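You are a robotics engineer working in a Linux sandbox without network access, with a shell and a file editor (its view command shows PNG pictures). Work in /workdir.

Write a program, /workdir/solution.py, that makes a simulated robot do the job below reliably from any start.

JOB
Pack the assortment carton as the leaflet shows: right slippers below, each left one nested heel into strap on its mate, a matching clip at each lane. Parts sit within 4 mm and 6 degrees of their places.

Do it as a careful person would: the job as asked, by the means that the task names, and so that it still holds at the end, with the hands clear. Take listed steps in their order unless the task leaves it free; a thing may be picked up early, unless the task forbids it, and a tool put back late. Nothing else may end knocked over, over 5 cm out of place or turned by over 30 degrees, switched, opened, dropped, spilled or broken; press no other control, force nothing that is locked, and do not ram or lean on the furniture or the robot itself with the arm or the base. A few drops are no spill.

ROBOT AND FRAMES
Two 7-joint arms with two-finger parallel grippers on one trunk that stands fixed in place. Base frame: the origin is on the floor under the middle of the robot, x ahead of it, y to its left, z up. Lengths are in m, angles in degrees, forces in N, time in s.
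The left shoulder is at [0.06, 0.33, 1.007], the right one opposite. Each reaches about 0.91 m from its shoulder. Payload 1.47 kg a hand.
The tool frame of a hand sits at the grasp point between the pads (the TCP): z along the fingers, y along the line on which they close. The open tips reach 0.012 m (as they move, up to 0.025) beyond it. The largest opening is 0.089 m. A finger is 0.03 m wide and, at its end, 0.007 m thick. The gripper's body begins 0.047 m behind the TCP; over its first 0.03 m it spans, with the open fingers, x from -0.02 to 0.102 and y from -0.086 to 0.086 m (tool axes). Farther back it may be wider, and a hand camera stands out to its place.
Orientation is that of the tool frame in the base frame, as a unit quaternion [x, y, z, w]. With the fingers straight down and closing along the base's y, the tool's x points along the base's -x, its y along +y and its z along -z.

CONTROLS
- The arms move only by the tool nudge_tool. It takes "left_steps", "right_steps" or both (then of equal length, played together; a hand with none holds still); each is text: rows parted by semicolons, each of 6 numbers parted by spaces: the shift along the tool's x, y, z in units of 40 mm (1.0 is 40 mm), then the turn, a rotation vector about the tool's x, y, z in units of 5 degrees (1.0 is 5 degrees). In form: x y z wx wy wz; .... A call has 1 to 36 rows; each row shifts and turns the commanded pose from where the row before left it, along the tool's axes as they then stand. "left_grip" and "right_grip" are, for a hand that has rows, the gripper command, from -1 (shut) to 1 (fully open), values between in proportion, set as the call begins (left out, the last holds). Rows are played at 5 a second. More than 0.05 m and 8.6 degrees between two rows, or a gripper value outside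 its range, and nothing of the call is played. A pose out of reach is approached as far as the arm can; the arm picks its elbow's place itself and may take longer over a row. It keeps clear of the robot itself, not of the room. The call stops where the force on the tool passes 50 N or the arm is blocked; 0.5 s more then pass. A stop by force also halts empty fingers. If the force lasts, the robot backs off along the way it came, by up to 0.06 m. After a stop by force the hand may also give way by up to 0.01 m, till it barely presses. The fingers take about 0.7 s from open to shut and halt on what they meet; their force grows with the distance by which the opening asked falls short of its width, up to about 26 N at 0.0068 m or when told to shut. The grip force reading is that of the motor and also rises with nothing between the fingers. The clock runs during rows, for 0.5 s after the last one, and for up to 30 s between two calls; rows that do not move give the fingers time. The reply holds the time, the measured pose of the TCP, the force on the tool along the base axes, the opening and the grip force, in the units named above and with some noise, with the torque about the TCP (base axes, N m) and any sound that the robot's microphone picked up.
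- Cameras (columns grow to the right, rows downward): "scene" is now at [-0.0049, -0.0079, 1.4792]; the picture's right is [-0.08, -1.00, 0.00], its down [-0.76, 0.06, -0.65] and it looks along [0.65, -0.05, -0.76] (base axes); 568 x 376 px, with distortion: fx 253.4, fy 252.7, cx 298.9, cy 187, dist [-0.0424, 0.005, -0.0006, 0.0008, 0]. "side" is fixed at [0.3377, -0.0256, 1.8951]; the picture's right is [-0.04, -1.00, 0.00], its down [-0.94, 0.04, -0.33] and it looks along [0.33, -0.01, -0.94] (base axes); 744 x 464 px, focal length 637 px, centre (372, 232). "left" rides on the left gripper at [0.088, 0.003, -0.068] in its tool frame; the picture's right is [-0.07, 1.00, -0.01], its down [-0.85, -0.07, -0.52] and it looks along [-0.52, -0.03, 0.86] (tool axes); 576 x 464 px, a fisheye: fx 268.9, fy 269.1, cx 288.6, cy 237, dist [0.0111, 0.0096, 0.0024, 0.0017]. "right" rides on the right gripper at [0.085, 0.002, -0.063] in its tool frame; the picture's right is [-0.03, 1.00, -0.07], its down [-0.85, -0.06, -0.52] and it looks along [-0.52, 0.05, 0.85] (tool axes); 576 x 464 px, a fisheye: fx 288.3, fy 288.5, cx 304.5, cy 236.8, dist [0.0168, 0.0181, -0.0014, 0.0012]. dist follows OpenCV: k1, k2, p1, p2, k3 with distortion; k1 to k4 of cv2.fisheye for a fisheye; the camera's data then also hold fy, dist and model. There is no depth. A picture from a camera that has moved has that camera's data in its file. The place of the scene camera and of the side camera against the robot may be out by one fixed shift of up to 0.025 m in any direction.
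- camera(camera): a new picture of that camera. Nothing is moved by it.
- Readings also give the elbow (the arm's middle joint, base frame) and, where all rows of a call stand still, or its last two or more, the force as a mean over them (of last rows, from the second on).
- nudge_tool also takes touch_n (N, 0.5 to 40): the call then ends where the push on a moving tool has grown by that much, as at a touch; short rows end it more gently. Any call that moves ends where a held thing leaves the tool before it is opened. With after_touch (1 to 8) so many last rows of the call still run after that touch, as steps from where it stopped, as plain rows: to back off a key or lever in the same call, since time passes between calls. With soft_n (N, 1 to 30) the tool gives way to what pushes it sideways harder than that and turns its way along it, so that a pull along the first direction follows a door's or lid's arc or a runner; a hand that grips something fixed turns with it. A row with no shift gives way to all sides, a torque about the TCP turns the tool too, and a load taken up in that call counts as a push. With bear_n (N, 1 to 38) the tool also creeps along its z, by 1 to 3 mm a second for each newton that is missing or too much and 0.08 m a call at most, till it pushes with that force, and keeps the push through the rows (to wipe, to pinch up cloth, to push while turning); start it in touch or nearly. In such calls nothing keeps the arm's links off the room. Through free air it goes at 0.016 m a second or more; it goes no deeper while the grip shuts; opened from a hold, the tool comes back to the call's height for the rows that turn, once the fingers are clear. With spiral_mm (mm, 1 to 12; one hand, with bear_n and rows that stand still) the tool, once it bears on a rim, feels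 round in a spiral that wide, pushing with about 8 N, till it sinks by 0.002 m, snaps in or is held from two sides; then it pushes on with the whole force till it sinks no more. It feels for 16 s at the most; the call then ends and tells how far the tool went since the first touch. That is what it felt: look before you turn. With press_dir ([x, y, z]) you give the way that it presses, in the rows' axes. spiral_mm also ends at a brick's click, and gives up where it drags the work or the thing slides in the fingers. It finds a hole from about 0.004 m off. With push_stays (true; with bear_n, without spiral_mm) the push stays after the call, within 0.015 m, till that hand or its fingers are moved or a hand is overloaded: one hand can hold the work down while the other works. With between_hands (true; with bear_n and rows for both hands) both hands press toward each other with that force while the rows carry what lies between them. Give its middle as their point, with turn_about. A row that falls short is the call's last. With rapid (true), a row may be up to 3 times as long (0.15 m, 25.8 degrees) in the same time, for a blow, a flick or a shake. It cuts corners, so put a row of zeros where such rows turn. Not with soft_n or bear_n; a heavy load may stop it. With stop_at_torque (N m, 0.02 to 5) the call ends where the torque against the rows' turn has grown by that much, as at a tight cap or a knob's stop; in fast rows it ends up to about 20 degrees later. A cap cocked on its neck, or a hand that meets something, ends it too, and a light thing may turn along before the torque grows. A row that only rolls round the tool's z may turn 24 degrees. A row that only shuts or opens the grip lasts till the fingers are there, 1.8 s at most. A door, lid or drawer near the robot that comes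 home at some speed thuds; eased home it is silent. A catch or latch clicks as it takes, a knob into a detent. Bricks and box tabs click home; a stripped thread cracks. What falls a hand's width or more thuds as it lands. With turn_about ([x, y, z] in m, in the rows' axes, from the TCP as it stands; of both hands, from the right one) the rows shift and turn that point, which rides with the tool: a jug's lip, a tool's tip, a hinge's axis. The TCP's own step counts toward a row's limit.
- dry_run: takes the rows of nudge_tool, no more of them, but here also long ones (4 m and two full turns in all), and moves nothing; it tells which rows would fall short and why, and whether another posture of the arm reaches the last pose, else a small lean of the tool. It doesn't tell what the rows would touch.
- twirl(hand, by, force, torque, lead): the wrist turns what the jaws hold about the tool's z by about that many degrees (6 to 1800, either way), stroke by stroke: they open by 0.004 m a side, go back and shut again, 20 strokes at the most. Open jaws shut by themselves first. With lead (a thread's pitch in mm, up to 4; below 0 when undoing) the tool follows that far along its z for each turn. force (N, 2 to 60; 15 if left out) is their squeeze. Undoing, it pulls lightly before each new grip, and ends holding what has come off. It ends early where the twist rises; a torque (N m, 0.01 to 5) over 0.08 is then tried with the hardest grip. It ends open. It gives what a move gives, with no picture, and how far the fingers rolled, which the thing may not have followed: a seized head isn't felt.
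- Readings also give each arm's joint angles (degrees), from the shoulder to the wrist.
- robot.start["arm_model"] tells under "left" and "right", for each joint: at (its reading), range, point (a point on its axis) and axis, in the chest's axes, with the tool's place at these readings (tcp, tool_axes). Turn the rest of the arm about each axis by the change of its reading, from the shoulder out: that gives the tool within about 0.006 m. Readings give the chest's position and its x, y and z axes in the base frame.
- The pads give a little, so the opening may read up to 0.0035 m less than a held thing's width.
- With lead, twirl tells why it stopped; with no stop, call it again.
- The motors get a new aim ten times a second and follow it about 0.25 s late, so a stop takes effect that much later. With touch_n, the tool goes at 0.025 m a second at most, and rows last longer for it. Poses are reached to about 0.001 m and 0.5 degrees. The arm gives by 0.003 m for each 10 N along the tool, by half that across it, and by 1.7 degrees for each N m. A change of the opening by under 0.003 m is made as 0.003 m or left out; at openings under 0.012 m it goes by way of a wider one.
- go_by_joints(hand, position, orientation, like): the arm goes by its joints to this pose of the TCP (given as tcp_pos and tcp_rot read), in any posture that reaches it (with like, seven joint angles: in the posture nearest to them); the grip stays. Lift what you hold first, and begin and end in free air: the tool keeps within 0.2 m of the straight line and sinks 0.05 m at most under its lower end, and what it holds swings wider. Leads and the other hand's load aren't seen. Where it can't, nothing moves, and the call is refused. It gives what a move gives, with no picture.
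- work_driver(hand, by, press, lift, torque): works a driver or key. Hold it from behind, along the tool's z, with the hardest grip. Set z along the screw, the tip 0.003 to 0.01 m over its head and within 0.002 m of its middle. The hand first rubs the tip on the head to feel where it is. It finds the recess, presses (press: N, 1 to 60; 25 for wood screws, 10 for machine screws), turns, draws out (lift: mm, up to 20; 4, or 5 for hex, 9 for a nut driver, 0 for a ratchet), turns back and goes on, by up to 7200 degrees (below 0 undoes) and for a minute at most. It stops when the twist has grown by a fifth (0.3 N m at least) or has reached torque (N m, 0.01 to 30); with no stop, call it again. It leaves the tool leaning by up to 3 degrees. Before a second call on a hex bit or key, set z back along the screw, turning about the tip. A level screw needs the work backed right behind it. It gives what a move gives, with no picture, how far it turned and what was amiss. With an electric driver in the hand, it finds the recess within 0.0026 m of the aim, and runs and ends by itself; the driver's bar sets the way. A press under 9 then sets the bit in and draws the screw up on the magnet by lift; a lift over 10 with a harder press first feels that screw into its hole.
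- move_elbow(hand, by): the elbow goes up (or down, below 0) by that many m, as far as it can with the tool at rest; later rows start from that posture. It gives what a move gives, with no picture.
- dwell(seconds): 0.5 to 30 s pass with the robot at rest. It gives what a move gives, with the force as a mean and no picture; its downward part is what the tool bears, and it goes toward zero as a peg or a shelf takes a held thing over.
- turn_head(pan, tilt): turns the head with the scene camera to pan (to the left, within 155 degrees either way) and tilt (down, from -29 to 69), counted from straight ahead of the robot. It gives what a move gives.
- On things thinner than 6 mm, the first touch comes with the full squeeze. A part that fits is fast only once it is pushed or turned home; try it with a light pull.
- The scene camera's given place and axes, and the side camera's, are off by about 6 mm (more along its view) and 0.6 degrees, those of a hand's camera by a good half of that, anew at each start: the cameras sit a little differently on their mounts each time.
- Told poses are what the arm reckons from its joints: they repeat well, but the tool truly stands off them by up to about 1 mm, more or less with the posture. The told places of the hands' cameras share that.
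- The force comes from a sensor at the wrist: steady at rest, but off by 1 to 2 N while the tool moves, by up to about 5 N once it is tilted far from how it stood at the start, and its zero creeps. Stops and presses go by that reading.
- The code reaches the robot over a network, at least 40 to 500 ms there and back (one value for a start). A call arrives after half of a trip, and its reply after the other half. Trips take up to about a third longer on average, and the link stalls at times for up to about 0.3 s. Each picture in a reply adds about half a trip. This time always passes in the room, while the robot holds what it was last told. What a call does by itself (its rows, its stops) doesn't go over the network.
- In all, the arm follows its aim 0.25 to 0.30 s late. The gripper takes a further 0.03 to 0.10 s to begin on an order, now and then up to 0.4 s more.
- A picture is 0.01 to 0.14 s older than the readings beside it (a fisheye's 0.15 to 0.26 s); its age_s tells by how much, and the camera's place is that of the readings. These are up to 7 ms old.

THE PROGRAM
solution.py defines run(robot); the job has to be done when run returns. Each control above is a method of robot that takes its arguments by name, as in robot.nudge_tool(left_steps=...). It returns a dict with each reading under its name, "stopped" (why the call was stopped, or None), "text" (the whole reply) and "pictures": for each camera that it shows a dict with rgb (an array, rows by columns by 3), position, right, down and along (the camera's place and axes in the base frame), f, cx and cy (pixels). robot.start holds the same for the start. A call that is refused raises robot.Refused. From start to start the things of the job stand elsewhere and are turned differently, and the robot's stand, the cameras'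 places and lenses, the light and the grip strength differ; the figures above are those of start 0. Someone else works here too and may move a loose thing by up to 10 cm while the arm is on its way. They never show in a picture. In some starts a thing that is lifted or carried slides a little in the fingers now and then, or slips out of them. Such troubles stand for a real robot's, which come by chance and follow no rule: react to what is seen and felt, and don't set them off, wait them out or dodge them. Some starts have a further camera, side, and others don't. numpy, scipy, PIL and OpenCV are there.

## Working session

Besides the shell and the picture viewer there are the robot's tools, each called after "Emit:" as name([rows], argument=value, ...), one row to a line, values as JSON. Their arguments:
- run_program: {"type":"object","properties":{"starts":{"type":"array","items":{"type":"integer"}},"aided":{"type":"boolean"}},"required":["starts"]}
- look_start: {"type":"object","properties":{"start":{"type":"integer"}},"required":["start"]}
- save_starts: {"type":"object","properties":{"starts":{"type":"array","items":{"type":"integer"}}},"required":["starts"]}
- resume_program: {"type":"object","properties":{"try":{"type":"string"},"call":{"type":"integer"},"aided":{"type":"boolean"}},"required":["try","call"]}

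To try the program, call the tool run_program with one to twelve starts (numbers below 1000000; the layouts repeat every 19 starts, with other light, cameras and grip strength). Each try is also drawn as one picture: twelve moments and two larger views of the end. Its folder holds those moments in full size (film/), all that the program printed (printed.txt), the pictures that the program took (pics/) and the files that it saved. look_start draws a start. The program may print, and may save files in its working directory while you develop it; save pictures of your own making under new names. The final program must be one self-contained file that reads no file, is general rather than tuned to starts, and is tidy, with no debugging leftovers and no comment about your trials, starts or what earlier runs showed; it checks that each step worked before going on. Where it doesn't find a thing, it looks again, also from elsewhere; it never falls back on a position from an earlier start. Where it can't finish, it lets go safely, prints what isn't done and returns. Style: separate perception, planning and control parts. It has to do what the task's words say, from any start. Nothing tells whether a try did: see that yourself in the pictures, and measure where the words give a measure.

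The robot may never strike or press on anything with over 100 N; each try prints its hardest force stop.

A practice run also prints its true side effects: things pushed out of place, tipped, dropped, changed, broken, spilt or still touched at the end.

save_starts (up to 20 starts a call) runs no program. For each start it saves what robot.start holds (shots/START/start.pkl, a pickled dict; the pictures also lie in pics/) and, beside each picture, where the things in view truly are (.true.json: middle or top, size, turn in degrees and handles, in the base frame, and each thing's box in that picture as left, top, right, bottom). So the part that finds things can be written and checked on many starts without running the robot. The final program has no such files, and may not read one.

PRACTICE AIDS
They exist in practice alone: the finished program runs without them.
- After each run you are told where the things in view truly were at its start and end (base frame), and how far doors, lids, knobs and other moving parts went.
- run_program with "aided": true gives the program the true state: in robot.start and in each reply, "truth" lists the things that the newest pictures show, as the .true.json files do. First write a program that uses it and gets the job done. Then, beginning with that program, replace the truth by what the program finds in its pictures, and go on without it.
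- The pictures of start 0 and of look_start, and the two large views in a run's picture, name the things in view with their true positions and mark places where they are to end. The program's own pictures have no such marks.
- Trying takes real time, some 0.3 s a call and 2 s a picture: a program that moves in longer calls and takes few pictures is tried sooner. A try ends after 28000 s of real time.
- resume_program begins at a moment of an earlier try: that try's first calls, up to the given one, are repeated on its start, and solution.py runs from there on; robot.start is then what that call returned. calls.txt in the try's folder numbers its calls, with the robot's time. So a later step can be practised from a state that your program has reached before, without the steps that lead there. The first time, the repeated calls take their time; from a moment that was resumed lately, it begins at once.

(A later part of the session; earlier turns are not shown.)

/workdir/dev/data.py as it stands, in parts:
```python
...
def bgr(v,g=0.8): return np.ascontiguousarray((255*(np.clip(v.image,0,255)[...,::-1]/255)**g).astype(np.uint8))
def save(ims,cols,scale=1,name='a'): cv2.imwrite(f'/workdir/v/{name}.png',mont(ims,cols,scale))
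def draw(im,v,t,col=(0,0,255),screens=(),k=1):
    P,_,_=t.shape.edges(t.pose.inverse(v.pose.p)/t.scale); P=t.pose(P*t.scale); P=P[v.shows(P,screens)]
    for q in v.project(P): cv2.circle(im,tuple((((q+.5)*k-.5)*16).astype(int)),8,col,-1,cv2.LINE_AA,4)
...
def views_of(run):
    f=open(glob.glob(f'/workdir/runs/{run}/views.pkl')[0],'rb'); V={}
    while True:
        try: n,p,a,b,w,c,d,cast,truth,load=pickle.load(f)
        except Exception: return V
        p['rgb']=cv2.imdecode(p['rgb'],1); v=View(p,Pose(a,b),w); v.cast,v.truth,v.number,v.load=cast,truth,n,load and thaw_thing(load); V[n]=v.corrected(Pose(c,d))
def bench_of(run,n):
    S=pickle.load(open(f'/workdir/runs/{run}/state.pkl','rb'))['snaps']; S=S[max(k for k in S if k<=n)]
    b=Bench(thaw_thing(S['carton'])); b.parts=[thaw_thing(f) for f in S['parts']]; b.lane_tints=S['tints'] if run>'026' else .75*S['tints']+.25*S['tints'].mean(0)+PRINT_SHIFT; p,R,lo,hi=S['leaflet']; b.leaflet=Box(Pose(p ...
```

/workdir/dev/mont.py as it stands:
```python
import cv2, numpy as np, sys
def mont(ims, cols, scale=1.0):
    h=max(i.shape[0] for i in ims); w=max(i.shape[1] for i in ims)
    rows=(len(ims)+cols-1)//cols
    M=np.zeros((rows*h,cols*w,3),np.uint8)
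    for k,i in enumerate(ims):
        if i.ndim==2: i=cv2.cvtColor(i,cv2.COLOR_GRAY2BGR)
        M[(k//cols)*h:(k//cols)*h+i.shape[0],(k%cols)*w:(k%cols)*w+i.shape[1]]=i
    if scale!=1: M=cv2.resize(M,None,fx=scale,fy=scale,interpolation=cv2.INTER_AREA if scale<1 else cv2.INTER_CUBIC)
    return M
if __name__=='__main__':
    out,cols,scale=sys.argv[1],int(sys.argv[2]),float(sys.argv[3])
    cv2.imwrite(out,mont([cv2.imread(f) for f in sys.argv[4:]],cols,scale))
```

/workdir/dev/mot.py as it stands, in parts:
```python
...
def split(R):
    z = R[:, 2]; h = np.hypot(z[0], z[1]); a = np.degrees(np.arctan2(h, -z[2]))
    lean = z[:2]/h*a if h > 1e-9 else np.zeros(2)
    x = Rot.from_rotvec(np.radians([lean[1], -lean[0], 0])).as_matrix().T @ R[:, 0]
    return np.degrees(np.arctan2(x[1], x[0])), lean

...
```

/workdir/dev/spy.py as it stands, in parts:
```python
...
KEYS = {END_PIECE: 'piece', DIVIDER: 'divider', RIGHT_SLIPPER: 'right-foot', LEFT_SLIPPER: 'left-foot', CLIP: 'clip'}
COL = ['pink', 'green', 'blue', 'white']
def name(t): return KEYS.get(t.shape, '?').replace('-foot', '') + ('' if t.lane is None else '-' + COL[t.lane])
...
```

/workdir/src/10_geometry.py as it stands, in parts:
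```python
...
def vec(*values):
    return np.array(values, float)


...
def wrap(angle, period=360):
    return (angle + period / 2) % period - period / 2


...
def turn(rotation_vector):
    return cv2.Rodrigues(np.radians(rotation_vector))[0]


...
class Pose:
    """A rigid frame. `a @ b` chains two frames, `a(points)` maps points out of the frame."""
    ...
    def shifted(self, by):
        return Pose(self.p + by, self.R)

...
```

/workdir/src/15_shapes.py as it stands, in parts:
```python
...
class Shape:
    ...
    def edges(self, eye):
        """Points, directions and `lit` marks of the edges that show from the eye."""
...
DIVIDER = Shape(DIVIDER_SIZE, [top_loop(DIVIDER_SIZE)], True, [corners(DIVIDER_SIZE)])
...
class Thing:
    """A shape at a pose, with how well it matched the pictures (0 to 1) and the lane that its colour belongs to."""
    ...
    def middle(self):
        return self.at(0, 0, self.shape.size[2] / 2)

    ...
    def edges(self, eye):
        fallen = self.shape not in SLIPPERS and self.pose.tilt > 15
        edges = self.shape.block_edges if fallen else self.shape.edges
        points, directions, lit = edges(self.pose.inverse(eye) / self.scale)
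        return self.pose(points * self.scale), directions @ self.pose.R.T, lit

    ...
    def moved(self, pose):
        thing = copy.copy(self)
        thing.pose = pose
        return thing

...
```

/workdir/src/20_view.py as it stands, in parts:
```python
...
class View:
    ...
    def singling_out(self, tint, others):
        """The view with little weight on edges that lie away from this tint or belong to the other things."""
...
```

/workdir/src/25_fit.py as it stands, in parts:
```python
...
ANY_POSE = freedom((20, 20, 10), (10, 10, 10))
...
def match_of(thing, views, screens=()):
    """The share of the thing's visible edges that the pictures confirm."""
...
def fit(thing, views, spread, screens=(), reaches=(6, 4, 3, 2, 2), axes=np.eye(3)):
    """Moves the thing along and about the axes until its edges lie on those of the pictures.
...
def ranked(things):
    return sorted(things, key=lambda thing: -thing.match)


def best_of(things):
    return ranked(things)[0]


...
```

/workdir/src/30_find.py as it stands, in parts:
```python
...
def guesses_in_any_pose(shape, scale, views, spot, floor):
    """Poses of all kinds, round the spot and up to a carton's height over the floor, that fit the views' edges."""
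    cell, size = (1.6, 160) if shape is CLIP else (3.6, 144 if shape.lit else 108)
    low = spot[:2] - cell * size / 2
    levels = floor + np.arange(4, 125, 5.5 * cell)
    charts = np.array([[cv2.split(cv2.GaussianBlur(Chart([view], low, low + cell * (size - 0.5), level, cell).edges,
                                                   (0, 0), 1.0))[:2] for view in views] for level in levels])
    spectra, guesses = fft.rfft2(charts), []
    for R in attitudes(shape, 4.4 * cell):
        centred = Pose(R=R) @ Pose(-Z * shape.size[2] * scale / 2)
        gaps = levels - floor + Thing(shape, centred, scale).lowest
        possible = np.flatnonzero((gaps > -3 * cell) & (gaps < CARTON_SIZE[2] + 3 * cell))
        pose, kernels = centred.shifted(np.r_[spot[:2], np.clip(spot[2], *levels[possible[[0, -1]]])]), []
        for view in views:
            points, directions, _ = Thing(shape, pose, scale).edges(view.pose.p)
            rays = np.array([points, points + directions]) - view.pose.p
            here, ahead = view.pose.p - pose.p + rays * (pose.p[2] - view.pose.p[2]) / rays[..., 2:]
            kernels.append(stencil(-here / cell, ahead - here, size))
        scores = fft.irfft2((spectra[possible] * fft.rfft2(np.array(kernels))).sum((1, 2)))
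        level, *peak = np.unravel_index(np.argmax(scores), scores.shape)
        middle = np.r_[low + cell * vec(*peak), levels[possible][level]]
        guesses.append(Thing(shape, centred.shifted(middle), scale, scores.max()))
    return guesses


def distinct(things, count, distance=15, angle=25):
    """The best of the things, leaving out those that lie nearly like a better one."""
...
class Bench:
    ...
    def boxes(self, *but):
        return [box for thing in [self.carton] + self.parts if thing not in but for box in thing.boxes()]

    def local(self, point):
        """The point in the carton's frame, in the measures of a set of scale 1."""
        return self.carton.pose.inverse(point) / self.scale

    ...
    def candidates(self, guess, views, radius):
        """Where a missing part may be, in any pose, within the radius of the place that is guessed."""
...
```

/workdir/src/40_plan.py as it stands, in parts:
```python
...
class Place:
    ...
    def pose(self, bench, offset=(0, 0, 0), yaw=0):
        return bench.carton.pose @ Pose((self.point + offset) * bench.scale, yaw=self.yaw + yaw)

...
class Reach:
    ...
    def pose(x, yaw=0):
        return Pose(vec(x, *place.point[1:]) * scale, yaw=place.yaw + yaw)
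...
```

```bash
cd /workdir && for d in runs/02[6-9]* runs/030*; do grep -h -A8 "HANDOVER" $d/log.txt 2>/dev/null | grep "HANDOVER\| grip " | sed "s|^|${d#runs/} |" | cut -c1-150; done | head -70; cat dev/fake.py | head -60; ls dev
```

```text
027_start112 80|186 carry left put_end_piece HANDOVER lean 15 w46 gcost 37 cost 66 [-112. 93. 130.] 23 t45
027_start112 86|224 grip w44.5/27 [19. 58. 14. 67. -4. 43. -34.] twist -33 slack 48
027_start112 110|301 carry left put_end_piece HANDOVER lean 15 w46 gcost 37 cost 66 [-113. 92. 130.] 23 t45
027_start112 116|341 grip w44.5/27 [20. 59. 14. 67. -4. 43. -34.] twist -32 slack 47
027_start112 141|420 carry left put_end_piece HANDOVER lean 15 w46 gcost 37 cost 66 [-113. 92. 130.] 23 t45
027_start112 147|460 grip w44.5/28 [19. 58. 14. 67. -5. 43. -34.] twist -33 slack 48
027_start112 175|563 carry left put_end_piece HANDOVER lean 15 w46 gcost 37 cost 66 [-113. 92. 130.] 23 t45
027_start112 180|579 grip w44.5/27 [20. 58. 13. 67. -3. 43. -35.] twist -33 slack 48
027_start112 206|659 carry left put_end_piece HANDOVER lean 15 w46 gcost 37 cost 59 [-113. 92. 130.] 23 t45
027_start112 212|698 grip w44.5/28 [19. 58. 14. 67. -5. 43. -34.] twist -32 slack 48
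027_start112 240|804 carry left put_end_piece HANDOVER lean 15 w46 gcost 37 cost 59 [-114. 92. 130.] 23 t45
027_start112 245|820 grip w44.5/27 [19. 58. 15. 67. -6. 44. -34.] twist -33 slack 49
027_start112 269|897 carry left put_end_piece HANDOVER lean 15 w46 gcost 37 cost 59 [-114. 92. 130.] 23 t45
027_start112 275|935 grip w44.5/27 [18. 58. 15. 67. -6. 43. -34.] twist -33 slack 48
027_start112 296|1022 carry left put_end_piece HANDOVER lean 16 w46 gcost 27 cost 57 [-114. 92. 130.] 23 t45
027_start112 301|1045 grip w44.5/27 [32. 34. -0. 102. 1. 29. 9.] twist 10 slack 147
027_start112 375|1276 carry left put_end_piece HANDOVER lean 24 w46 gcost 31 cost 53 [-114. 93. 130.] 143 t45
027_start112 380|1300 grip w44.5/27 [48. 58. -1. 57. -26. 59. 75.] twist 57 slack 32
027_start113 79|219 carry left put_end_piece HANDOVER lean 0 w46 gcost 22 cost 49 [-79. 60. 130.] -175 t45
027_start113 85|262 grip w44.9/24 [28. 72. -7. 38. 7. 71. 133.] twist 134 slack 6
027_start113 93|284 grip w15.2/24 [-4. 31. 26. 101. 44. 46. -13.] twist -29 slack 153
027_start114 114|258 carry right put_end_piece HANDOVER lean 0 w46 gcost 29 cost 61 [-80. 45. 130.] 2 t45
027_start114 134|340 carry left put_end_piece HANDOVER lean 30 w46 gcost 58 cost 92 [-80. 45. 130.] -148 t45
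027_start114 141|385 grip w44.8/27 [50. 71. 17. 46. -52. 57. -95.] twist -125 slack 17
027_start114 150|412 grip w15.2/28 [-0. 52. 25. 65. 25. 79. -20.] twist 2 slack 45
027_start115 79|181 carry left put_end_piece HANDOVER lean 0 w45 gcost 22 cost 49 [-80. 62. 130.] -175 t45
027_start115 85|218 grip w44.4/28 [28. 69. -6. 42. 6. 68. 134.] twist 136 slack 9
027_start115 93|237 grip w14.7/28 [-2. 30. 22. 101. 47. 46. -16.] twist -28 slack 156
027_start115 348|964 carry left put_divider HANDOVER lean 3 w56 gcost 37 cost 37 [-79. 62. 130.] 5 t45
027_start115 353|976 grip w2.9/24 [22. 39. -4. 94. 8. 46. 7.] twist 13 slack 120
030_start117 141|386 carry right put_end_piece HANDOVER lean 0 w45 gcost 35 cost 60 [-86. 85. 130.] -39 t45
030_start117 146|400 grip w44.5/24 [20. 16. -15. 132. 8. 32. -0.] twist -5 slack 272
030_start117 154|421 grip w15.0/24 [5. 59. 21. 48. 25. 92. -28.] twist -14 slack 17
030_start117 281|744 carry left put_divider HANDOVER lean 30 w56 gcost 37 cost 39 [-82. 87. 130.] 6 t45
030_start117 286|758 grip w56.1/24 [21. 73. -10. 44. -4. 36. 30.] twist 21 slack 11
030_start118 101|280 carry left put_end_piece HANDOVER lean 13 w45 gcost 26 cost 56 [-83. 28. 130.] -135 t45
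030_start118 107|324 grip w44.3/28 [18. 44. 15. 91. -13. 34. -2.] twist -9 slack 112
030_start118 115|344 grip w15.1/28 [0. 58. 28. 53. 19. 88. -26.] twist 14 slack 21
030_start118 170|489 carry right put_end_piece HANDOVER lean 10 w45 gcost 30 cost 45 [-85. 27. 130.] 1 t45
030_start118 175|528 grip w44.3/26 [-13. 22. 30. 114. -2. 52. -21.] twist 20 slack 190
030_start118 204|630 carry right put_end_piece HANDOVER lean 9 w45 gcost 30 cost 45 [-84. 28. 130.] 0 t45
030_start118 209|648 grip w44.1/27 [-1. 20. 18. 114. 4. 51. -25.] twist 20 slack 191
030_start118 217|666 grip w15.1/28 [-31. 43. 59. 104. 13. 37. 5.] twist 28 slack 157
030_start118 365|1072 carry left put_divider HANDOVER lean 4 w56 gcost 34 cost 64 [-84. 28. 130.] -134 t45
030_start118 370|1088 grip w56.5/28 [27. 30. -21. 112. 22. 40. 1.] twist 18 slack 190
030_start118 378|1110 grip w2.7/25 [-9. 45. 33. 78. 27. 67. -33.] twist 10 slack 76
030_start120 115|276 carry right put_end_piece HANDOVER lean 3 w46 gcost 27 cost 49 [-87. 118. 130.] 54 t45
030_start120 120|316 grip w45.1/27 [-24. 11. 34. 130. -4. 43. -16.] twist 17 slack 259
030_start120 128|338 grip w15.7/29 [156. -29. -124. 128. 17. -6. -135.] twist -106 slack 255
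030_start123 114|303 carry left put_end_piece HANDOVER lean 32 w45 gcost 58 cost 122 [-73. 44. 130.] -149 t45
030_start123 121|327 grip w43.9/23 [46. 59. 20. 69. -61. 53. -83.] twist -125 slack 60
030_start123 144|425 carry left put_end_piece HANDOVER lean 6 w45 gcost 22 cost 38 [-73. 44. 130.] 136 t45
030_start123 149|447 grip w44.5/23 [16. 34. 28. 93. -16. 63. 58.] twist 49 slack 119
030_start123 157|467 grip w14.8/24 [12. 19. 24. 118. 82. 2. -6.] twist -74 slack 257
from data import *
class A:
    def __init__(s,sign): s.sign=sign; s.reach=Reach(sign); s.side='left' if sign>0 else 'right'
ARMS=[A(-1),A(1)]
def fake(n):
    T=things(n); e=[t for t in T if 'piece' in t['name']]; d=[t for t in T if 'divider' in t['name']]
    s=max(e[0]['size'])/0.290; table=e[0]['centre'][2]*1e3-23*s
    y=500*(max(t['centre'][1] for t in e)+min(t['centre'][1] for t in d))
    b=Bench(Thing(CARTON,Pose((698,y,table)),s)); b.leaflet=Box(Pose((940,y-150,table+66),np.c_[vec(0,-1,0),vec(.55,0,.835),vec(-.835,0,.55)]),(-390,-75,-12),(68,270,2))
    for t in T:
        for shape,k in KEYS.items():
            if k in t['name']:
                p=Thing(shape,Pose(vec(*t['centre'])*1e3-Z*shape.size[2]*s/2,yaw=t['yaw']),s,1); p.lane=next((i for i,c in enumerate(COL) if c in t['name']),None); b.parts.append(p)
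    for part in b.parts:
        b.spots += [np.r_[p[:2], b.table] for p in part.spine[10::20]]
        if part.shape is DIVIDER and part.lowest>b.table+2: b.fixtures.append(part.box((-85,-13.5,-5),(85,13.5,15)))
    return b
if __name__=='__main__':
  for n in map(int,sys.argv[1:]):
    b=fake(n); out=[]; done=[]
    for place in packing_list():
        c=[p for p in b.parts if place.takes(p) and p not in done]
        if not c: continue
        part=min(c,key=lambda p:place.error(b,p)[0]); done.append(part)
        for k in range(4):
            carry=direct_carry(b,ARMS,part,place) or (staging_carry(b,ARMS,part,place) if part.shape in SLIPPERS else None)
            if carry or part.shape not in SLIPPERS: break
            t0=time.time(); d=raking_carry(b,ARMS,part,grasps_for(part)+grasps_for(part,TOE_SPAN))
            if not d: break
            g=b.carton.pose@d.goal; w=g.p-part.pose.p; pt=d.grasp.local(vec(-15*(d.grasp.lean>0),0,finger_reach(0))); out.append('rake l%d c%d at %s by %s yaw %d>%d %.0fs'%(d.grasp.lean,d.cost,pt.round(),w[:2].round(),part.pose.yaw,g.yaw,time.time()-t0)); part.pose=g
        if not carry: out.append('NONE %s%s y%d'%(name(part),part.pose.p[:2].round(),part.pose.yaw))
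        elif carry.goal.p[2]>56: out.append('%s%d/%d'%('T' if carry.grasp.width>70 else 'S',carry.grasp.lean,carry.cost))
        elif carry.cost>60: out.append('%s l%d c%d'%(name(part),carry.grasp.lean,carry.cost))
        part.pose=place.pose(b)
    print(n,'%.3f'%b.scale,*out,sep='|')
ba.py
base.py
cal.pkl
cart0.py
cases.py
collect.py
data.py
ex1.py
ex10.py
ex2.py
ex3.py
ex3h.py
ex4.py
ex5.py
ex5h.py
ex6.py
ex7.py
ex8.py
fake.py
guard.py
hull.npy
hull.py
lay.py
lay2.py
leaf0.npy
leaf0.py
leaf1.py
leaf2.py
lint.py
meas.py
mont.py
mot.py
sab.py
sabA.py
show.py
slip.npy
slipfit.py
spy.py
t1.py
t2.py
t3.py
t4.py
t5.py
t6.py
t7.py
t8.py
t9.py
thaw.py
```

```bash
cd /workdir && cat dev/spy.py | head -120; cat dev/sab.py; cat dev/cases.py | head -40
```

```text
import pickle, time
np.set_printoptions(suppress=True, linewidth=200, precision=1)
LOG = open('log.txt', 'w'); STATE = dict(n=0, t=0, t0=time.time())
def note(*a):
    s = ' '.join(str(x) for x in a); print('%d|%.0f' % (STATE['n'], STATE['t']), '\n   '.join(' '.join(l.split()) for l in s.split('\n')).replace('[ ', '['), file=LOG, flush=True)
def rv(R): return Rotation.from_matrix(R).as_rotvec(degrees=True)
KEYS = {END_PIECE: 'piece', DIVIDER: 'divider', RIGHT_SLIPPER: 'right-foot', LEFT_SLIPPER: 'left-foot', CLIP: 'clip'}
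COL = ['pink', 'green', 'blue', 'white']
def name(t): return KEYS.get(t.shape, '?').replace('-foot', '') + ('' if t.lane is None else '-' + COL[t.lane])
def true_of(f, T):
    c = [t for t in T if KEYS.get(f.shape, '?') in t['name'] and (f.lane is None or COL[f.lane] in t['name'])]
    return min(c, key=lambda t: np.linalg.norm(vec(*t['centre'])*1e3 - f.middle), default=None)
def versus(f, *views):
    t = true_of(f, [t for v in views for t in getattr(v, 'truth', None) or []])
    if t is None: return '-'
    return 'T%s y%.1f t%d' % ((vec(*t['centre'])*1e3 - f.middle) @ f.pose.R, wrap(t['yaw'] - f.pose.yaw, f.shape.period), t['tilt'])
def heard(arm, r):
    arm.text = r['text']
    extra = {k: v for k, v in r.items() if not k.startswith(('left', 'right', 'chest', 'head', 'truth', 'pictures', 'text', 'time', 'stop'))}
    if r['stopped'] and 'as much' not in r['stopped']: note('STOP', r['stopped'][:70], 'w%.1f' % arm.opening, arm.force, np.round(r[arm.side + '_joint angles']))
    if extra: note('EXTRA', str(extra)[:150])
    odd = [l for l in r['text'].split('\n') if l.strip() and not l.startswith(('left_', 'right_', 'chest', 'head', 'time_s')) and l != r['stopped'] and 'joints allow' not in l and 'as much as' not in l and 'left the tool' not in l]
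    if odd: note('TEXT', ' / '.join(odd)[:300], arm.joints.round())
class Spy:
    def __init__(s, robot): s.r = robot; s.Refused = robot.Refused; s.start = robot.start
    def __getattr__(s, k):
        def call(**kw):
            STATE['n'] += 1; r = getattr(s.r, k)(**kw); STATE['t'] = r.get('time_s', STATE['t'])
            if k == 'camera': s.last = r
            return r
        return call
VIEWS = None
def keep(arm, view):
    global VIEWS
    r = arm.robot.last; view.truth, view.number = r.get('truth'), STATE['n']; VIEWS = VIEWS or open('views.pkl', 'wb')
    p = dict(r['pictures'][arm.side]); p['rgb'] = cv2.imencode('.jpg', np.asarray(p['rgb'], np.uint8), [cv2.IMWRITE_JPEG_QUALITY, 93, cv2.IMWRITE_JPEG_SAMPLING_FACTOR, cv2.IMWRITE_JPEG_SAMPLING_FACTOR_444])[1]
    pickle.dump((STATE['n'], p, view.hand.p, view.hand.R, view.opening, arm.mount_error.p, arm.mount_error.R, view.cast, view.truth, arm.load and freeze(arm.load)), VIEWS); VIEWS.flush()
def thaw_thing(f):
    t = Thing({v: k for k, v in KEYS.items()}.get(f[0], CARTON), Pose(f[1], f[2]), f[3], f[4]); t.lane = f[5]; return t
def thaw_more(b, S):
    if 'spots' in S: b.missing = [thaw_thing(f) for f in S['missing']]; b.spots = S['spots']; b.fixtures = [Box(Pose(p, R), lo, hi) for p, R, lo, hi in S['fixtures']]
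def freeze(t): return (KEYS.get(t.shape), t.pose.p, t.pose.R, t.scale, t.match, t.lane)
def snapshot(P):
    b = P.bench
    STATE.setdefault('snaps', {})[STATE['n']] = dict(carton=freeze(b.carton), parts=[freeze(t) for t in b.parts], tints=b.lane_tints, leaflet=(b.leaflet.pose.p, b.leaflet.pose.R, b.leaflet.low, b.leaflet.high),
        missing=[freeze(t) for t in b.missing], spots=list(b.spots), fixtures=[(x.pose.p, x.pose.R, x.low, x.high) for x in b.fixtures],
        arms={a.side: (a.mount.p, a.mount.R, a.mount_error.p, a.mount_error.R, a.cast) for a in P.arms})
    pickle.dump(STATE, open('state.pkl', 'wb'))
def verdict(P):
    if not P.bench or not P.bench.leaflet: return
    b = P.bench; snapshot(P)
    if not any(a.load for a in P.arms):
        for a in P.arms: P.park(a)
    T = P.arms[0].robot.camera(camera='scene').get('truth'); worst = 0; out = []
    for place in P.places:
        f = Thing(place.shape, place.pose(b), b.scale); f.lane = place.lane; part = P.part_for(place); t = true_of(f, T or [])
        if t:
            e = (vec(*t['centre'])*1e3 - f.at(0, -1.0*(place.shape in SLIPPERS), f.shape.size[2]/2)) @ b.carton.pose.R; a = np.hypot(wrap(t['yaw'] - f.pose.yaw, f.shape.period), t['tilt']); d = np.linalg.norm(e)
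        elif part: (d, a), e = place.error(b, part), 'own'
        else: d, a, e = 99, 99, 'lost'
        worst = max(worst, d/4, a/6); out.append('\n%s %s d%.1f a%.1f%s' % (name(f), e, d, a, ' BAD' if d > 4 or a > 6 else ''))
    note('VERDICT', 'OK' if worst < 1 else 'FAIL', '%.2f' % worst, 'real %.0fs' % (time.time() - STATE['t0']), *out)
# drops loads on purpose, to practise the recovery
RNG = None; CHANCE = {END_PIECE: .5, DIVIDER: .35, RIGHT_SLIPPER: .35, LEFT_SLIPPER: .35, CLIP: .4}
_hover, _go = Packer.hover, Arm.go
def hover(self, arm, goal, height):
    global RNG
    RNG = RNG or np.random.default_rng(int(abs(self.bench.carton.pose.p[1]) * 1e4) + STATE['n']); part = arm.load
    key = (name(part), sum(p.filled(self.bench, ROUGHLY) for p in self.places)); done = STATE.setdefault('dropped', set())
    arm.doom = RNG.random() if key not in done and RNG.random() < CHANCE.get(part.shape, 0) else None
    if arm.doom is not None: done.add(key)
    try: _hover(self, arm, goal, height)
    finally: arm.doom = None
def go(self, *poses, step=35, swing=7, settle=0, grip=None):
    if getattr(self, 'doom', None) is not None and self.load and (step != 12 or self.doom < .2):
        path = self._path(poses, step, swing); path += path[-1:] * settle
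        k = int(len(path) * (self.doom / .2 if step == 12 else (self.doom - .2) / .8)) + 1; self.doom = None
        self._play(path[:k]); note('SABOTAGE', name(self.load), self.load.middle.round())
        self._play((path[k:] + path[-1:] * 3)[:3], min(WIDE, self.grasp.width + 20))
    _go(self, *poses, step=step, swing=swing, settle=settle, grip=grip)
Packer.hover, Arm.go = hover, go
"""lists the searches made in runs, with the true state of the part"""
import sys,re; sys.path.insert(0,'/workdir/dev')
from data import *
def cases(pattern):
    for d in sorted(glob.glob('/workdir/runs/'+pattern)):
        run=d.split('/')[-1]; V=None; seen=set()
        for l in open(d+'/log.txt'):
            m=re.match(r'(\d+)\|\d+ (== (.*)|recover)',l)
            if m and m[3]: place=next((p for p in packing_list() if p.name==m[3].strip()),None)
            elif m:
                V=V or views_of(run); n=int(m[1]); vs=[V[k] for k in sorted(V) if k<=n][-3:]
                f=Thing(place.shape,Pose(vs[0].pose((0,-29,290))),1); f.lane=place.lane; t=true_of(f,[t for v in vs for t in v.truth or []])
                key=(place.name,t and tuple(np.round(t['centre'],2)))
                if key not in seen: seen.add(key); yield run,n,place,vs,f.pose.p,t
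if __name__=='__main__':
    for run,n,place,vs,spot,t in cases(sys.argv[1]): print(run[:3],run[9:],n,place.name[:5],place.lane,spot[:2].round(),t and (np.round(vec(*t['centre'])*1e3-spot),t['tilt']))
```

```bash
cd /workdir && sed -n '/^class Shape/,$p' src/15_shapes.py
```

```text
class Shape:
    """The edges by which a thing is seen. Its origin is the middle of its underside.

    plan: level loops that are searched for. If `lit`, they bound a top face that is lighter than what is beside it.
    solids: convex point sets whose joint silhouette shows. creases: (line, direction from which it shows).
    """

    def __init__(self, size, plan, lit=False, solids=(), creases=(), period=180, spacing=3.0):
        self.size, self.lit, self.solids, self.period, self.spacing = size, lit, solids, period, spacing
        self.plan = [np.concatenate(part) for part in zip(*(dotted(loop, spacing) for loop in plan))]
        self.creases = [dotted(line, spacing) + (facing,) for line, facing in creases]

    def squashed(self, share, centre, axis):
        """The shape as it looks when it is squeezed along the axis to that share of its size."""
        def squash(points):
            return points + (share - 1) * np.outer((points - centre) @ axis, axis)
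        shape = copy.copy(self)
        shape.solids = [squash(points) for points in self.solids]
        shape.creases = [(squash(points), *rest) for points, *rest in self.creases]
        return shape

    def block_edges(self, eye):
        """The edges of a block that has fallen over: those of all its faces that show."""
        middle, found = Z * self.size[2] / 2, []
        for a, b in itertools.combinations(corners(self.size), 2):
            if (a == b).sum() == 2 and np.any((a == b) & ((eye - a) * (a - middle) > 0)):
                found.append(dotted((a, b), self.spacing))
        points, directions = (np.concatenate(part) for part in zip(*found))
        return points, directions, np.zeros(len(points), bool)

    def edges(self, eye):
        """Points, directions and `lit` marks of the edges that show from the eye."""
        found = [self.plan] if self.lit and eye[2] > self.size[2] else []
        lit_count = sum(len(points) for points, _ in found)
        for points, directions, facing in self.creases:
            shown = (eye - points) @ facing > 0
            found.append((points[shown], directions[shown]))
        forward = unit(Z * self.size[2] / 2 - eye)
        across = np.linalg.svd(forward[None])[2][1:]

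        def flat(points):
            return ((points - eye) @ across.T / ((points - eye) @ forward)[:, None]).astype(np.float32)

        rims = [closed(solid[cv2.convexHull(flat(solid), returnPoints=False)[:, 0]]) for solid in self.solids]
        for rim in rims:
            points, directions = dotted(rim, self.spacing)
            shown = points[:, 2] < self.size[2] + (-2 if lit_count else 2)
            for other in (flat(r) for r in rims if r is not rim):
                inward = unit(np.diff(other, axis=0))[:, ::-1] * (-1, 1)
                shown &= ((flat(points)[:, None] - other[:-1]) * inward).sum(-1).min(1) < 0
            found.append((points[shown], directions[shown]))
        points, directions = (np.concatenate(part) for part in zip(*found))
        return points, directions, np.arange(len(points)) < lit_count


def end_piece_shape():
    """Its three grooves face -y."""
    loop, (_, thickness, height) = top_loop(END_PIECE_SIZE), END_PIECE_SIZE
    notches = [(k * LANE_PITCH + dx * GROOVE, dy * GROOVE - thickness / 2, height)
               for k in (-1, 0, 1) for dx, dy in ((-0.5, 0), (-0.5, 1), (0.5, 1), (0.5, 0))]
    return Shape(END_PIECE_SIZE, [np.r_[loop[:1], notches, loop[1:]]], True, [corners(END_PIECE_SIZE)], period=360)


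def slipper_shape(mirror):
    curve = CubicSpline(np.arange(len(SOLE) + 1), closed(vec(*SOLE)), bc_type='periodic')
    at = np.arange(0, len(SOLE), 0.25)
    outline, inward = curve(at), unit(curve(at, 1))[:, ::-1] * (-1, 1)
    flip = vec(mirror, 1, 1)
    rings = [np.c_[outline + inward * inset, np.interp(outline[:, 1], (-77, 77), heights)] * flip
             for inset, *heights in SOLE_WALL]
    rear, middle, front = (CubicSpline(np.arange(7), arch)(np.linspace(0, 6, 19)) * flip for arch in STRAP)
    creases = [(rear[3:-3], vec(0, 1, 0.2)), (rear[3:-3] * (0.92, 1, 0.94), vec(0, -1, -0.2)),
               (front[3:-3], vec(0, -1, 0.2)), (front[3:-3] * (0.94, 1, 0.92), vec(0, 1, -0.2))]
    return Shape(SLIPPER_SIZE, [closed(rings[2])], False, [np.concatenate(rings), np.r_[rear, middle, front]],
                 creases, period=360)


def plain_block(size):
    return Shape(size, [top_loop(size)], False, [corners(size)], [(top_loop(size), Z)], spacing=1.5)


CARTON = Shape(CARTON_SIZE, [top_loop(CARTON_SIZE), top_loop(CARTON_SIZE - 2 * WALL * (X + Y))[::-1]], True,
               spacing=6.0)
END_PIECE = end_piece_shape()
DIVIDER = Shape(DIVIDER_SIZE, [top_loop(DIVIDER_SIZE)], True, [corners(DIVIDER_SIZE)])
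SLIPPERS = RIGHT_SLIPPER, LEFT_SLIPPER = slipper_shape(1), slipper_shape(-1)
CLIP = plain_block(CLIP_SIZE)


class Thing:
    """A shape at a pose, with how well it matched the pictures (0 to 1) and the lane that its colour belongs to."""

    def __init__(self, shape, pose, scale, match=0.0, lane=None):
        self.shape, self.pose, self.scale, self.match, self.lane = shape, pose, scale, match, lane

    def at(self, *point):
        """A point given in the measures of a set of scale 1."""
        return self.pose(vec(*point) * self.scale)

    @property
    def middle(self):
        return self.at(0, 0, self.shape.size[2] / 2)

    @property
    def lowest(self):
        return self.pose(np.concatenate(self.shape.solids) * self.scale)[:, 2].min()

    @property
    def spine(self):
        """Points along its length, well within it."""
        size = self.shape.size
        return self.pose((np.outer(np.linspace(-0.4, 0.4, 61), size * (size == size.max()))
                          + Z * (8 if self.shape in SLIPPERS else size[2] / 2)) * self.scale)

    def edges(self, eye):
        fallen = self.shape not in SLIPPERS and self.pose.tilt > 15
        edges = self.shape.block_edges if fallen else self.shape.edges
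        points, directions, lit = edges(self.pose.inverse(eye) / self.scale)
        return self.pose(points * self.scale), directions @ self.pose.R.T, lit

    def outline(self, eye):
        """Points along all the edges that may show from the eye."""
        points = self.edges(eye)[0]
        return np.r_[points, points - Z * (CARTON_SIZE[2] - FLOOR / 2) * self.scale] if self.shape is CARTON else points

    def moved(self, pose):
        thing = copy.copy(self)
        thing.pose = pose
        return thing

    def rolled_over(self, axis):
        return self.moved(self.pose.turned(self.pose.R @ axis * 180, self.middle))

    def box(self, low=None, high=None):
        if low is None:
            low, high = corners(self.shape.size)[[0, -1]]
        return Box(self.pose, vec(*low) * self.scale, vec(*high) * self.scale)

    def boxes(self):
        """The room that it takes up."""
        if self.shape is CARTON:
            x, y, z = corners(CARTON_SIZE)[-1]
            return [self.box((-x, -y, 0), (WALL - x, y, z)), self.box((x - WALL, -y, 0), (x, y, z)),
                    self.box((-x, -y, 0), (x, WALL - y, z)), self.box((-x, y - WALL, 0), (x, y, z))]
        if self.shape in SLIPPERS:
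            return [self.box((-27, -75, 0), (27, 75, 17)), self.box((-29, 0, 0), (29, 55, 30)),
                    self.box((-21, 4, 0), (21, 32, 45))]
        return [self.box()]
```

```bash
cd /workdir && cat > dev/t10.py <<'E'
from data import *
run='030_start117'; V=views_of(run); b=bench_of(run,291); vs=[V[k] for k in (295,297,299)]
g=b.missing[0]; print(g.middle, b.local(g.middle))
t=[t for t in vs[0].truth if 'divider' in t['name']]; print([(x['centre'],x['yaw'],x['tilt']) for x in t])
t=[x for x in t if x['tilt']>45][0]; c=vec(*t['centre'])*1e3
best=[]
for pitch in (14,17,20):
    R=turn(Z*wrap(t['yaw'],180))@turn(Y*pitch)@turn(X*90); th=Thing(DIVIDER,Pose(c,R)@Pose(-Z*28.5*b.scale),b.scale)
    f,_=fit(th,vs,ANY_POSE,(),(10,8,6,4,3,2)); best.append(f)
f=best_of(best); print(f.match,b.local(f.middle),f.pose.R[2])
alike=[b.carton]+[p for p in b.parts if p.lane is None]
sv=[v.singling_out(0,alike) for v in vs]
print('singled',match_of(f,sv),[match_of(f,[v]) for v in vs],match_of(f,vs,b.boxes()))
spot=g.middle.copy(); spot[2]=min(spot[2],b.table+66)
G=ranked(guesses_in_any_pose(DIVIDER,b.scale,sv,spot,b.table))
for i,x in enumerate(G):
    if i<5 or np.linalg.norm(x.middle-f.middle)<25 and abs(x.pose.R[:,1]@f.pose.R[:,1])>.9 and abs(x.pose.R[:,0]@f.pose.R[:,0])>.98: print(i,'%.3f'%x.match,b.local(x.middle).round(),x.pose.R[2],x.pose.yaw)
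ims=[]
for v,s in zip(vs,sv):
    im=bgr(v); draw(im,v,f); ims+= [im]
ims+=[cv2.cvtColor((s.weight*255).astype(np.uint8),cv2.COLOR_GRAY2BGR) for s in sv]
save(ims,3,.9)
E
cd dev && python t10.py
```

```text
[646.3  14.1 896.5] [-48.6 107.  150.7]
[([0.684, -0.096, 0.78], 174.0, 0), ([0.642, -0.002, 0.791], 176.0, 91), ([0.676, -0.168, 0.78], 174.0, 0)]
0.7280124024788149 [-50.7  89.9  43.8] [-0.3  1.  -0. ]
singled 0.6757634094245525 [np.float64(0.7123981722762167), np.float64(0.764104903381643), np.float64(0.6612745102022072)] 0.7284308917760868
0 0.767 [-61. 117.  44.] [ 0.2  0.4 -0.9] 173.0769230769231
1 0.653 [-47.  59.  44.] [0.3 0.9 0. ] 172.8
2 0.650 [-61. 117.  44.] [ 0.2  0.7 -0.7] 173.0769230769231
3 0.648 [-87. 118.  64.] [ 0.3  0.4 -0.9] 172.8
4 0.634 [ 79. 287.  24.] [0.2 1.  0. ] 6.923076923076923
```

View /workdir/v/a.png

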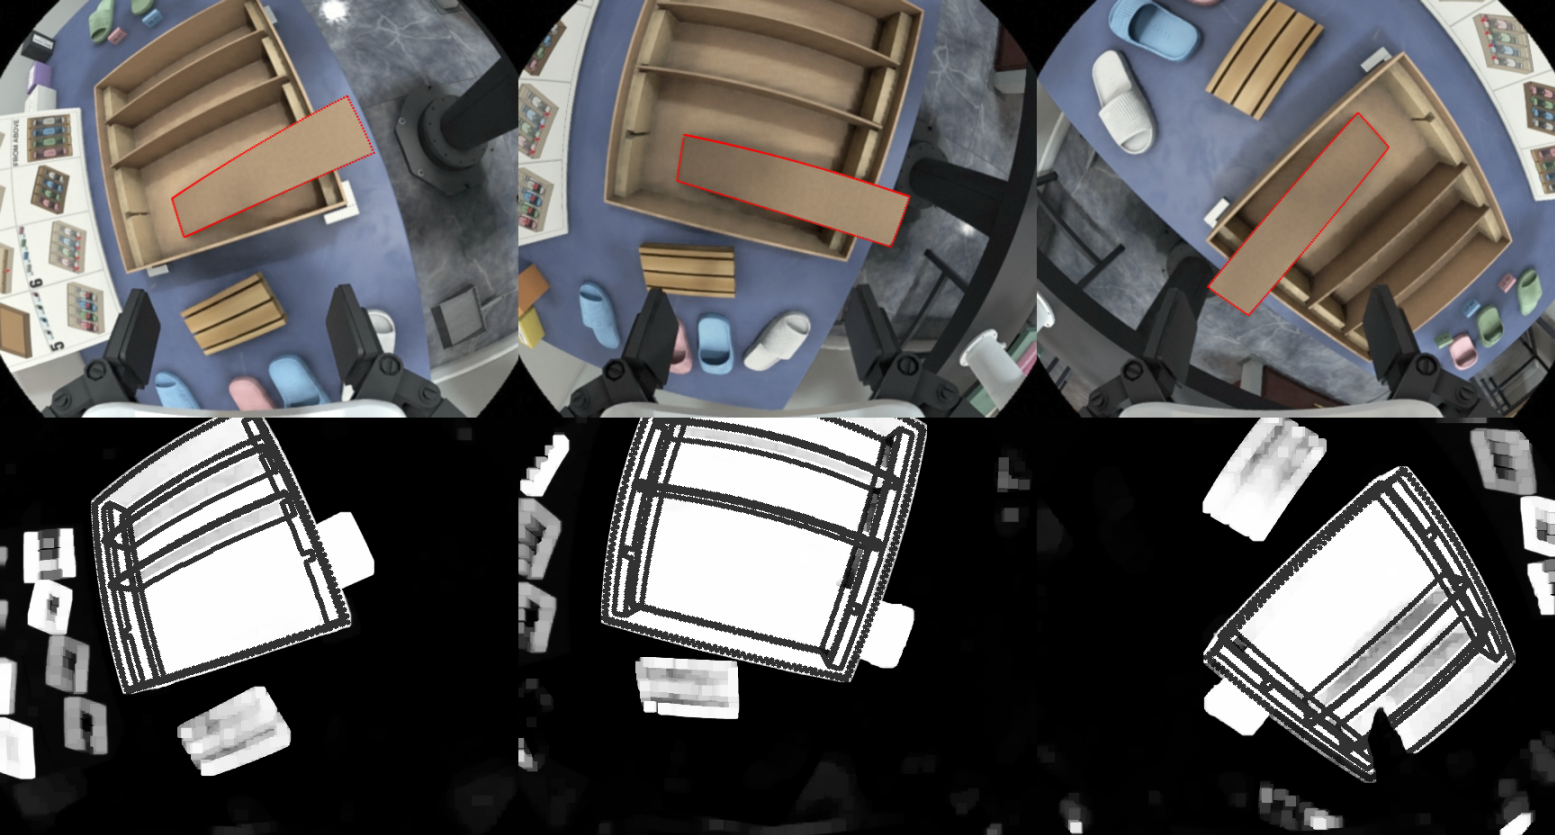

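```bash
cd /workdir && cp -r src old/src_v4 && python - <<'E'
import sys; sys.path.insert(0,'/workdir'); from ed import *
sub("""        pose, kernels = centred.shifted(np.r_[spot[:2], np.clip(spot[2], *levels[possible[[0, -1]]])]), []
        for view in views:
            points, directions, _ = Thing(shape, pose, scale).edges(view.pose.p)
            rays = np.array([points, points + directions]) - view.pose.p
            here, ahead = view.pose.p - pose.p + rays * (pose.p[2] - view.pose.p[2]) / rays[..., 2:]
""","""        middle, kernels = np.r_[spot[:2], np.clip(spot[2], *levels[possible[[0, -1]]])], []
        for eye in (view.pose.p - middle for view in views):
            points, directions, _ = Thing(shape, centred, scale).edges(eye)
            rays = np.array([points, points + directions]) - eye
            here, ahead = eye - rays * eye[2] / rays[..., 2:]
""")
E
cat > dev/t11.py <<'E'
"""first-stage search on all recorded cases: rank of the true pose among the candidates"""
from data import *
import re
def cases(pattern):
    for d in sorted(glob.glob('/workdir/runs/'+pattern)):
        run=d.split('/')[-1]; V=None; last=None; seen=set()
        for l in open(d+'/log.txt'):
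            m=re.match(r'(\d+)\|\d+ (== (.*)|cands (\S+))',l)
            if m and m[3]: last=int(m[1])
            elif m and last is not None:
                V=V or views_of(run); n=int(m[1]); vs=[V[k] for k in sorted(V) if last<k<=n]; b=bench_of(run,last); last=None
                g=next((p for p in b.missing if name(p)==m[4]),None)
                if not g or len(vs)!=3: continue
                T=[t for v in vs for t in v.truth or [] if KEYS[g.shape] in t['name'] and (g.lane is None or COL[g.lane] in t['name'])]
                T=[t for t in T if all(np.linalg.norm(vec(*t['centre'])*1e3-p.middle)>6 for p in b.parts if p.shape is g.shape)]
                if not T: continue
                key=(m[4],tuple(np.round(T[0]['centre'],2)))
                if key in seen: continue
                seen.add(key); yield run,n,b,g,vs,T
note=lambda *a:None
for run,n,b,g,vs,T in cases(sys.argv[1]):
    g=g.moved(g.pose.shifted(Z*min(0,b.table+66-g.middle[2]))); t0=time.time()
    C=distinct(b.candidates(g,vs,190),3,50,180)
    print(run[:3],run[9:],n,name(g),'t%d'%T[0]['tilt'],*['%.2f/%d'%(c.match,min(np.linalg.norm(vec(*t['centre'])*1e3-c.middle) for t in T)) for c in C],'%.0fs'%(time.time()-t0),flush=True)
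E
cd dev && (python t11.py '030*' > /tmp/a.txt & python t11.py '027*' > /tmp/b.txt; wait); cat /tmp/a.txt /tmp/b.txt | paste - - | column -t -s$'\t'
```

```text
bash: column: command not found
```

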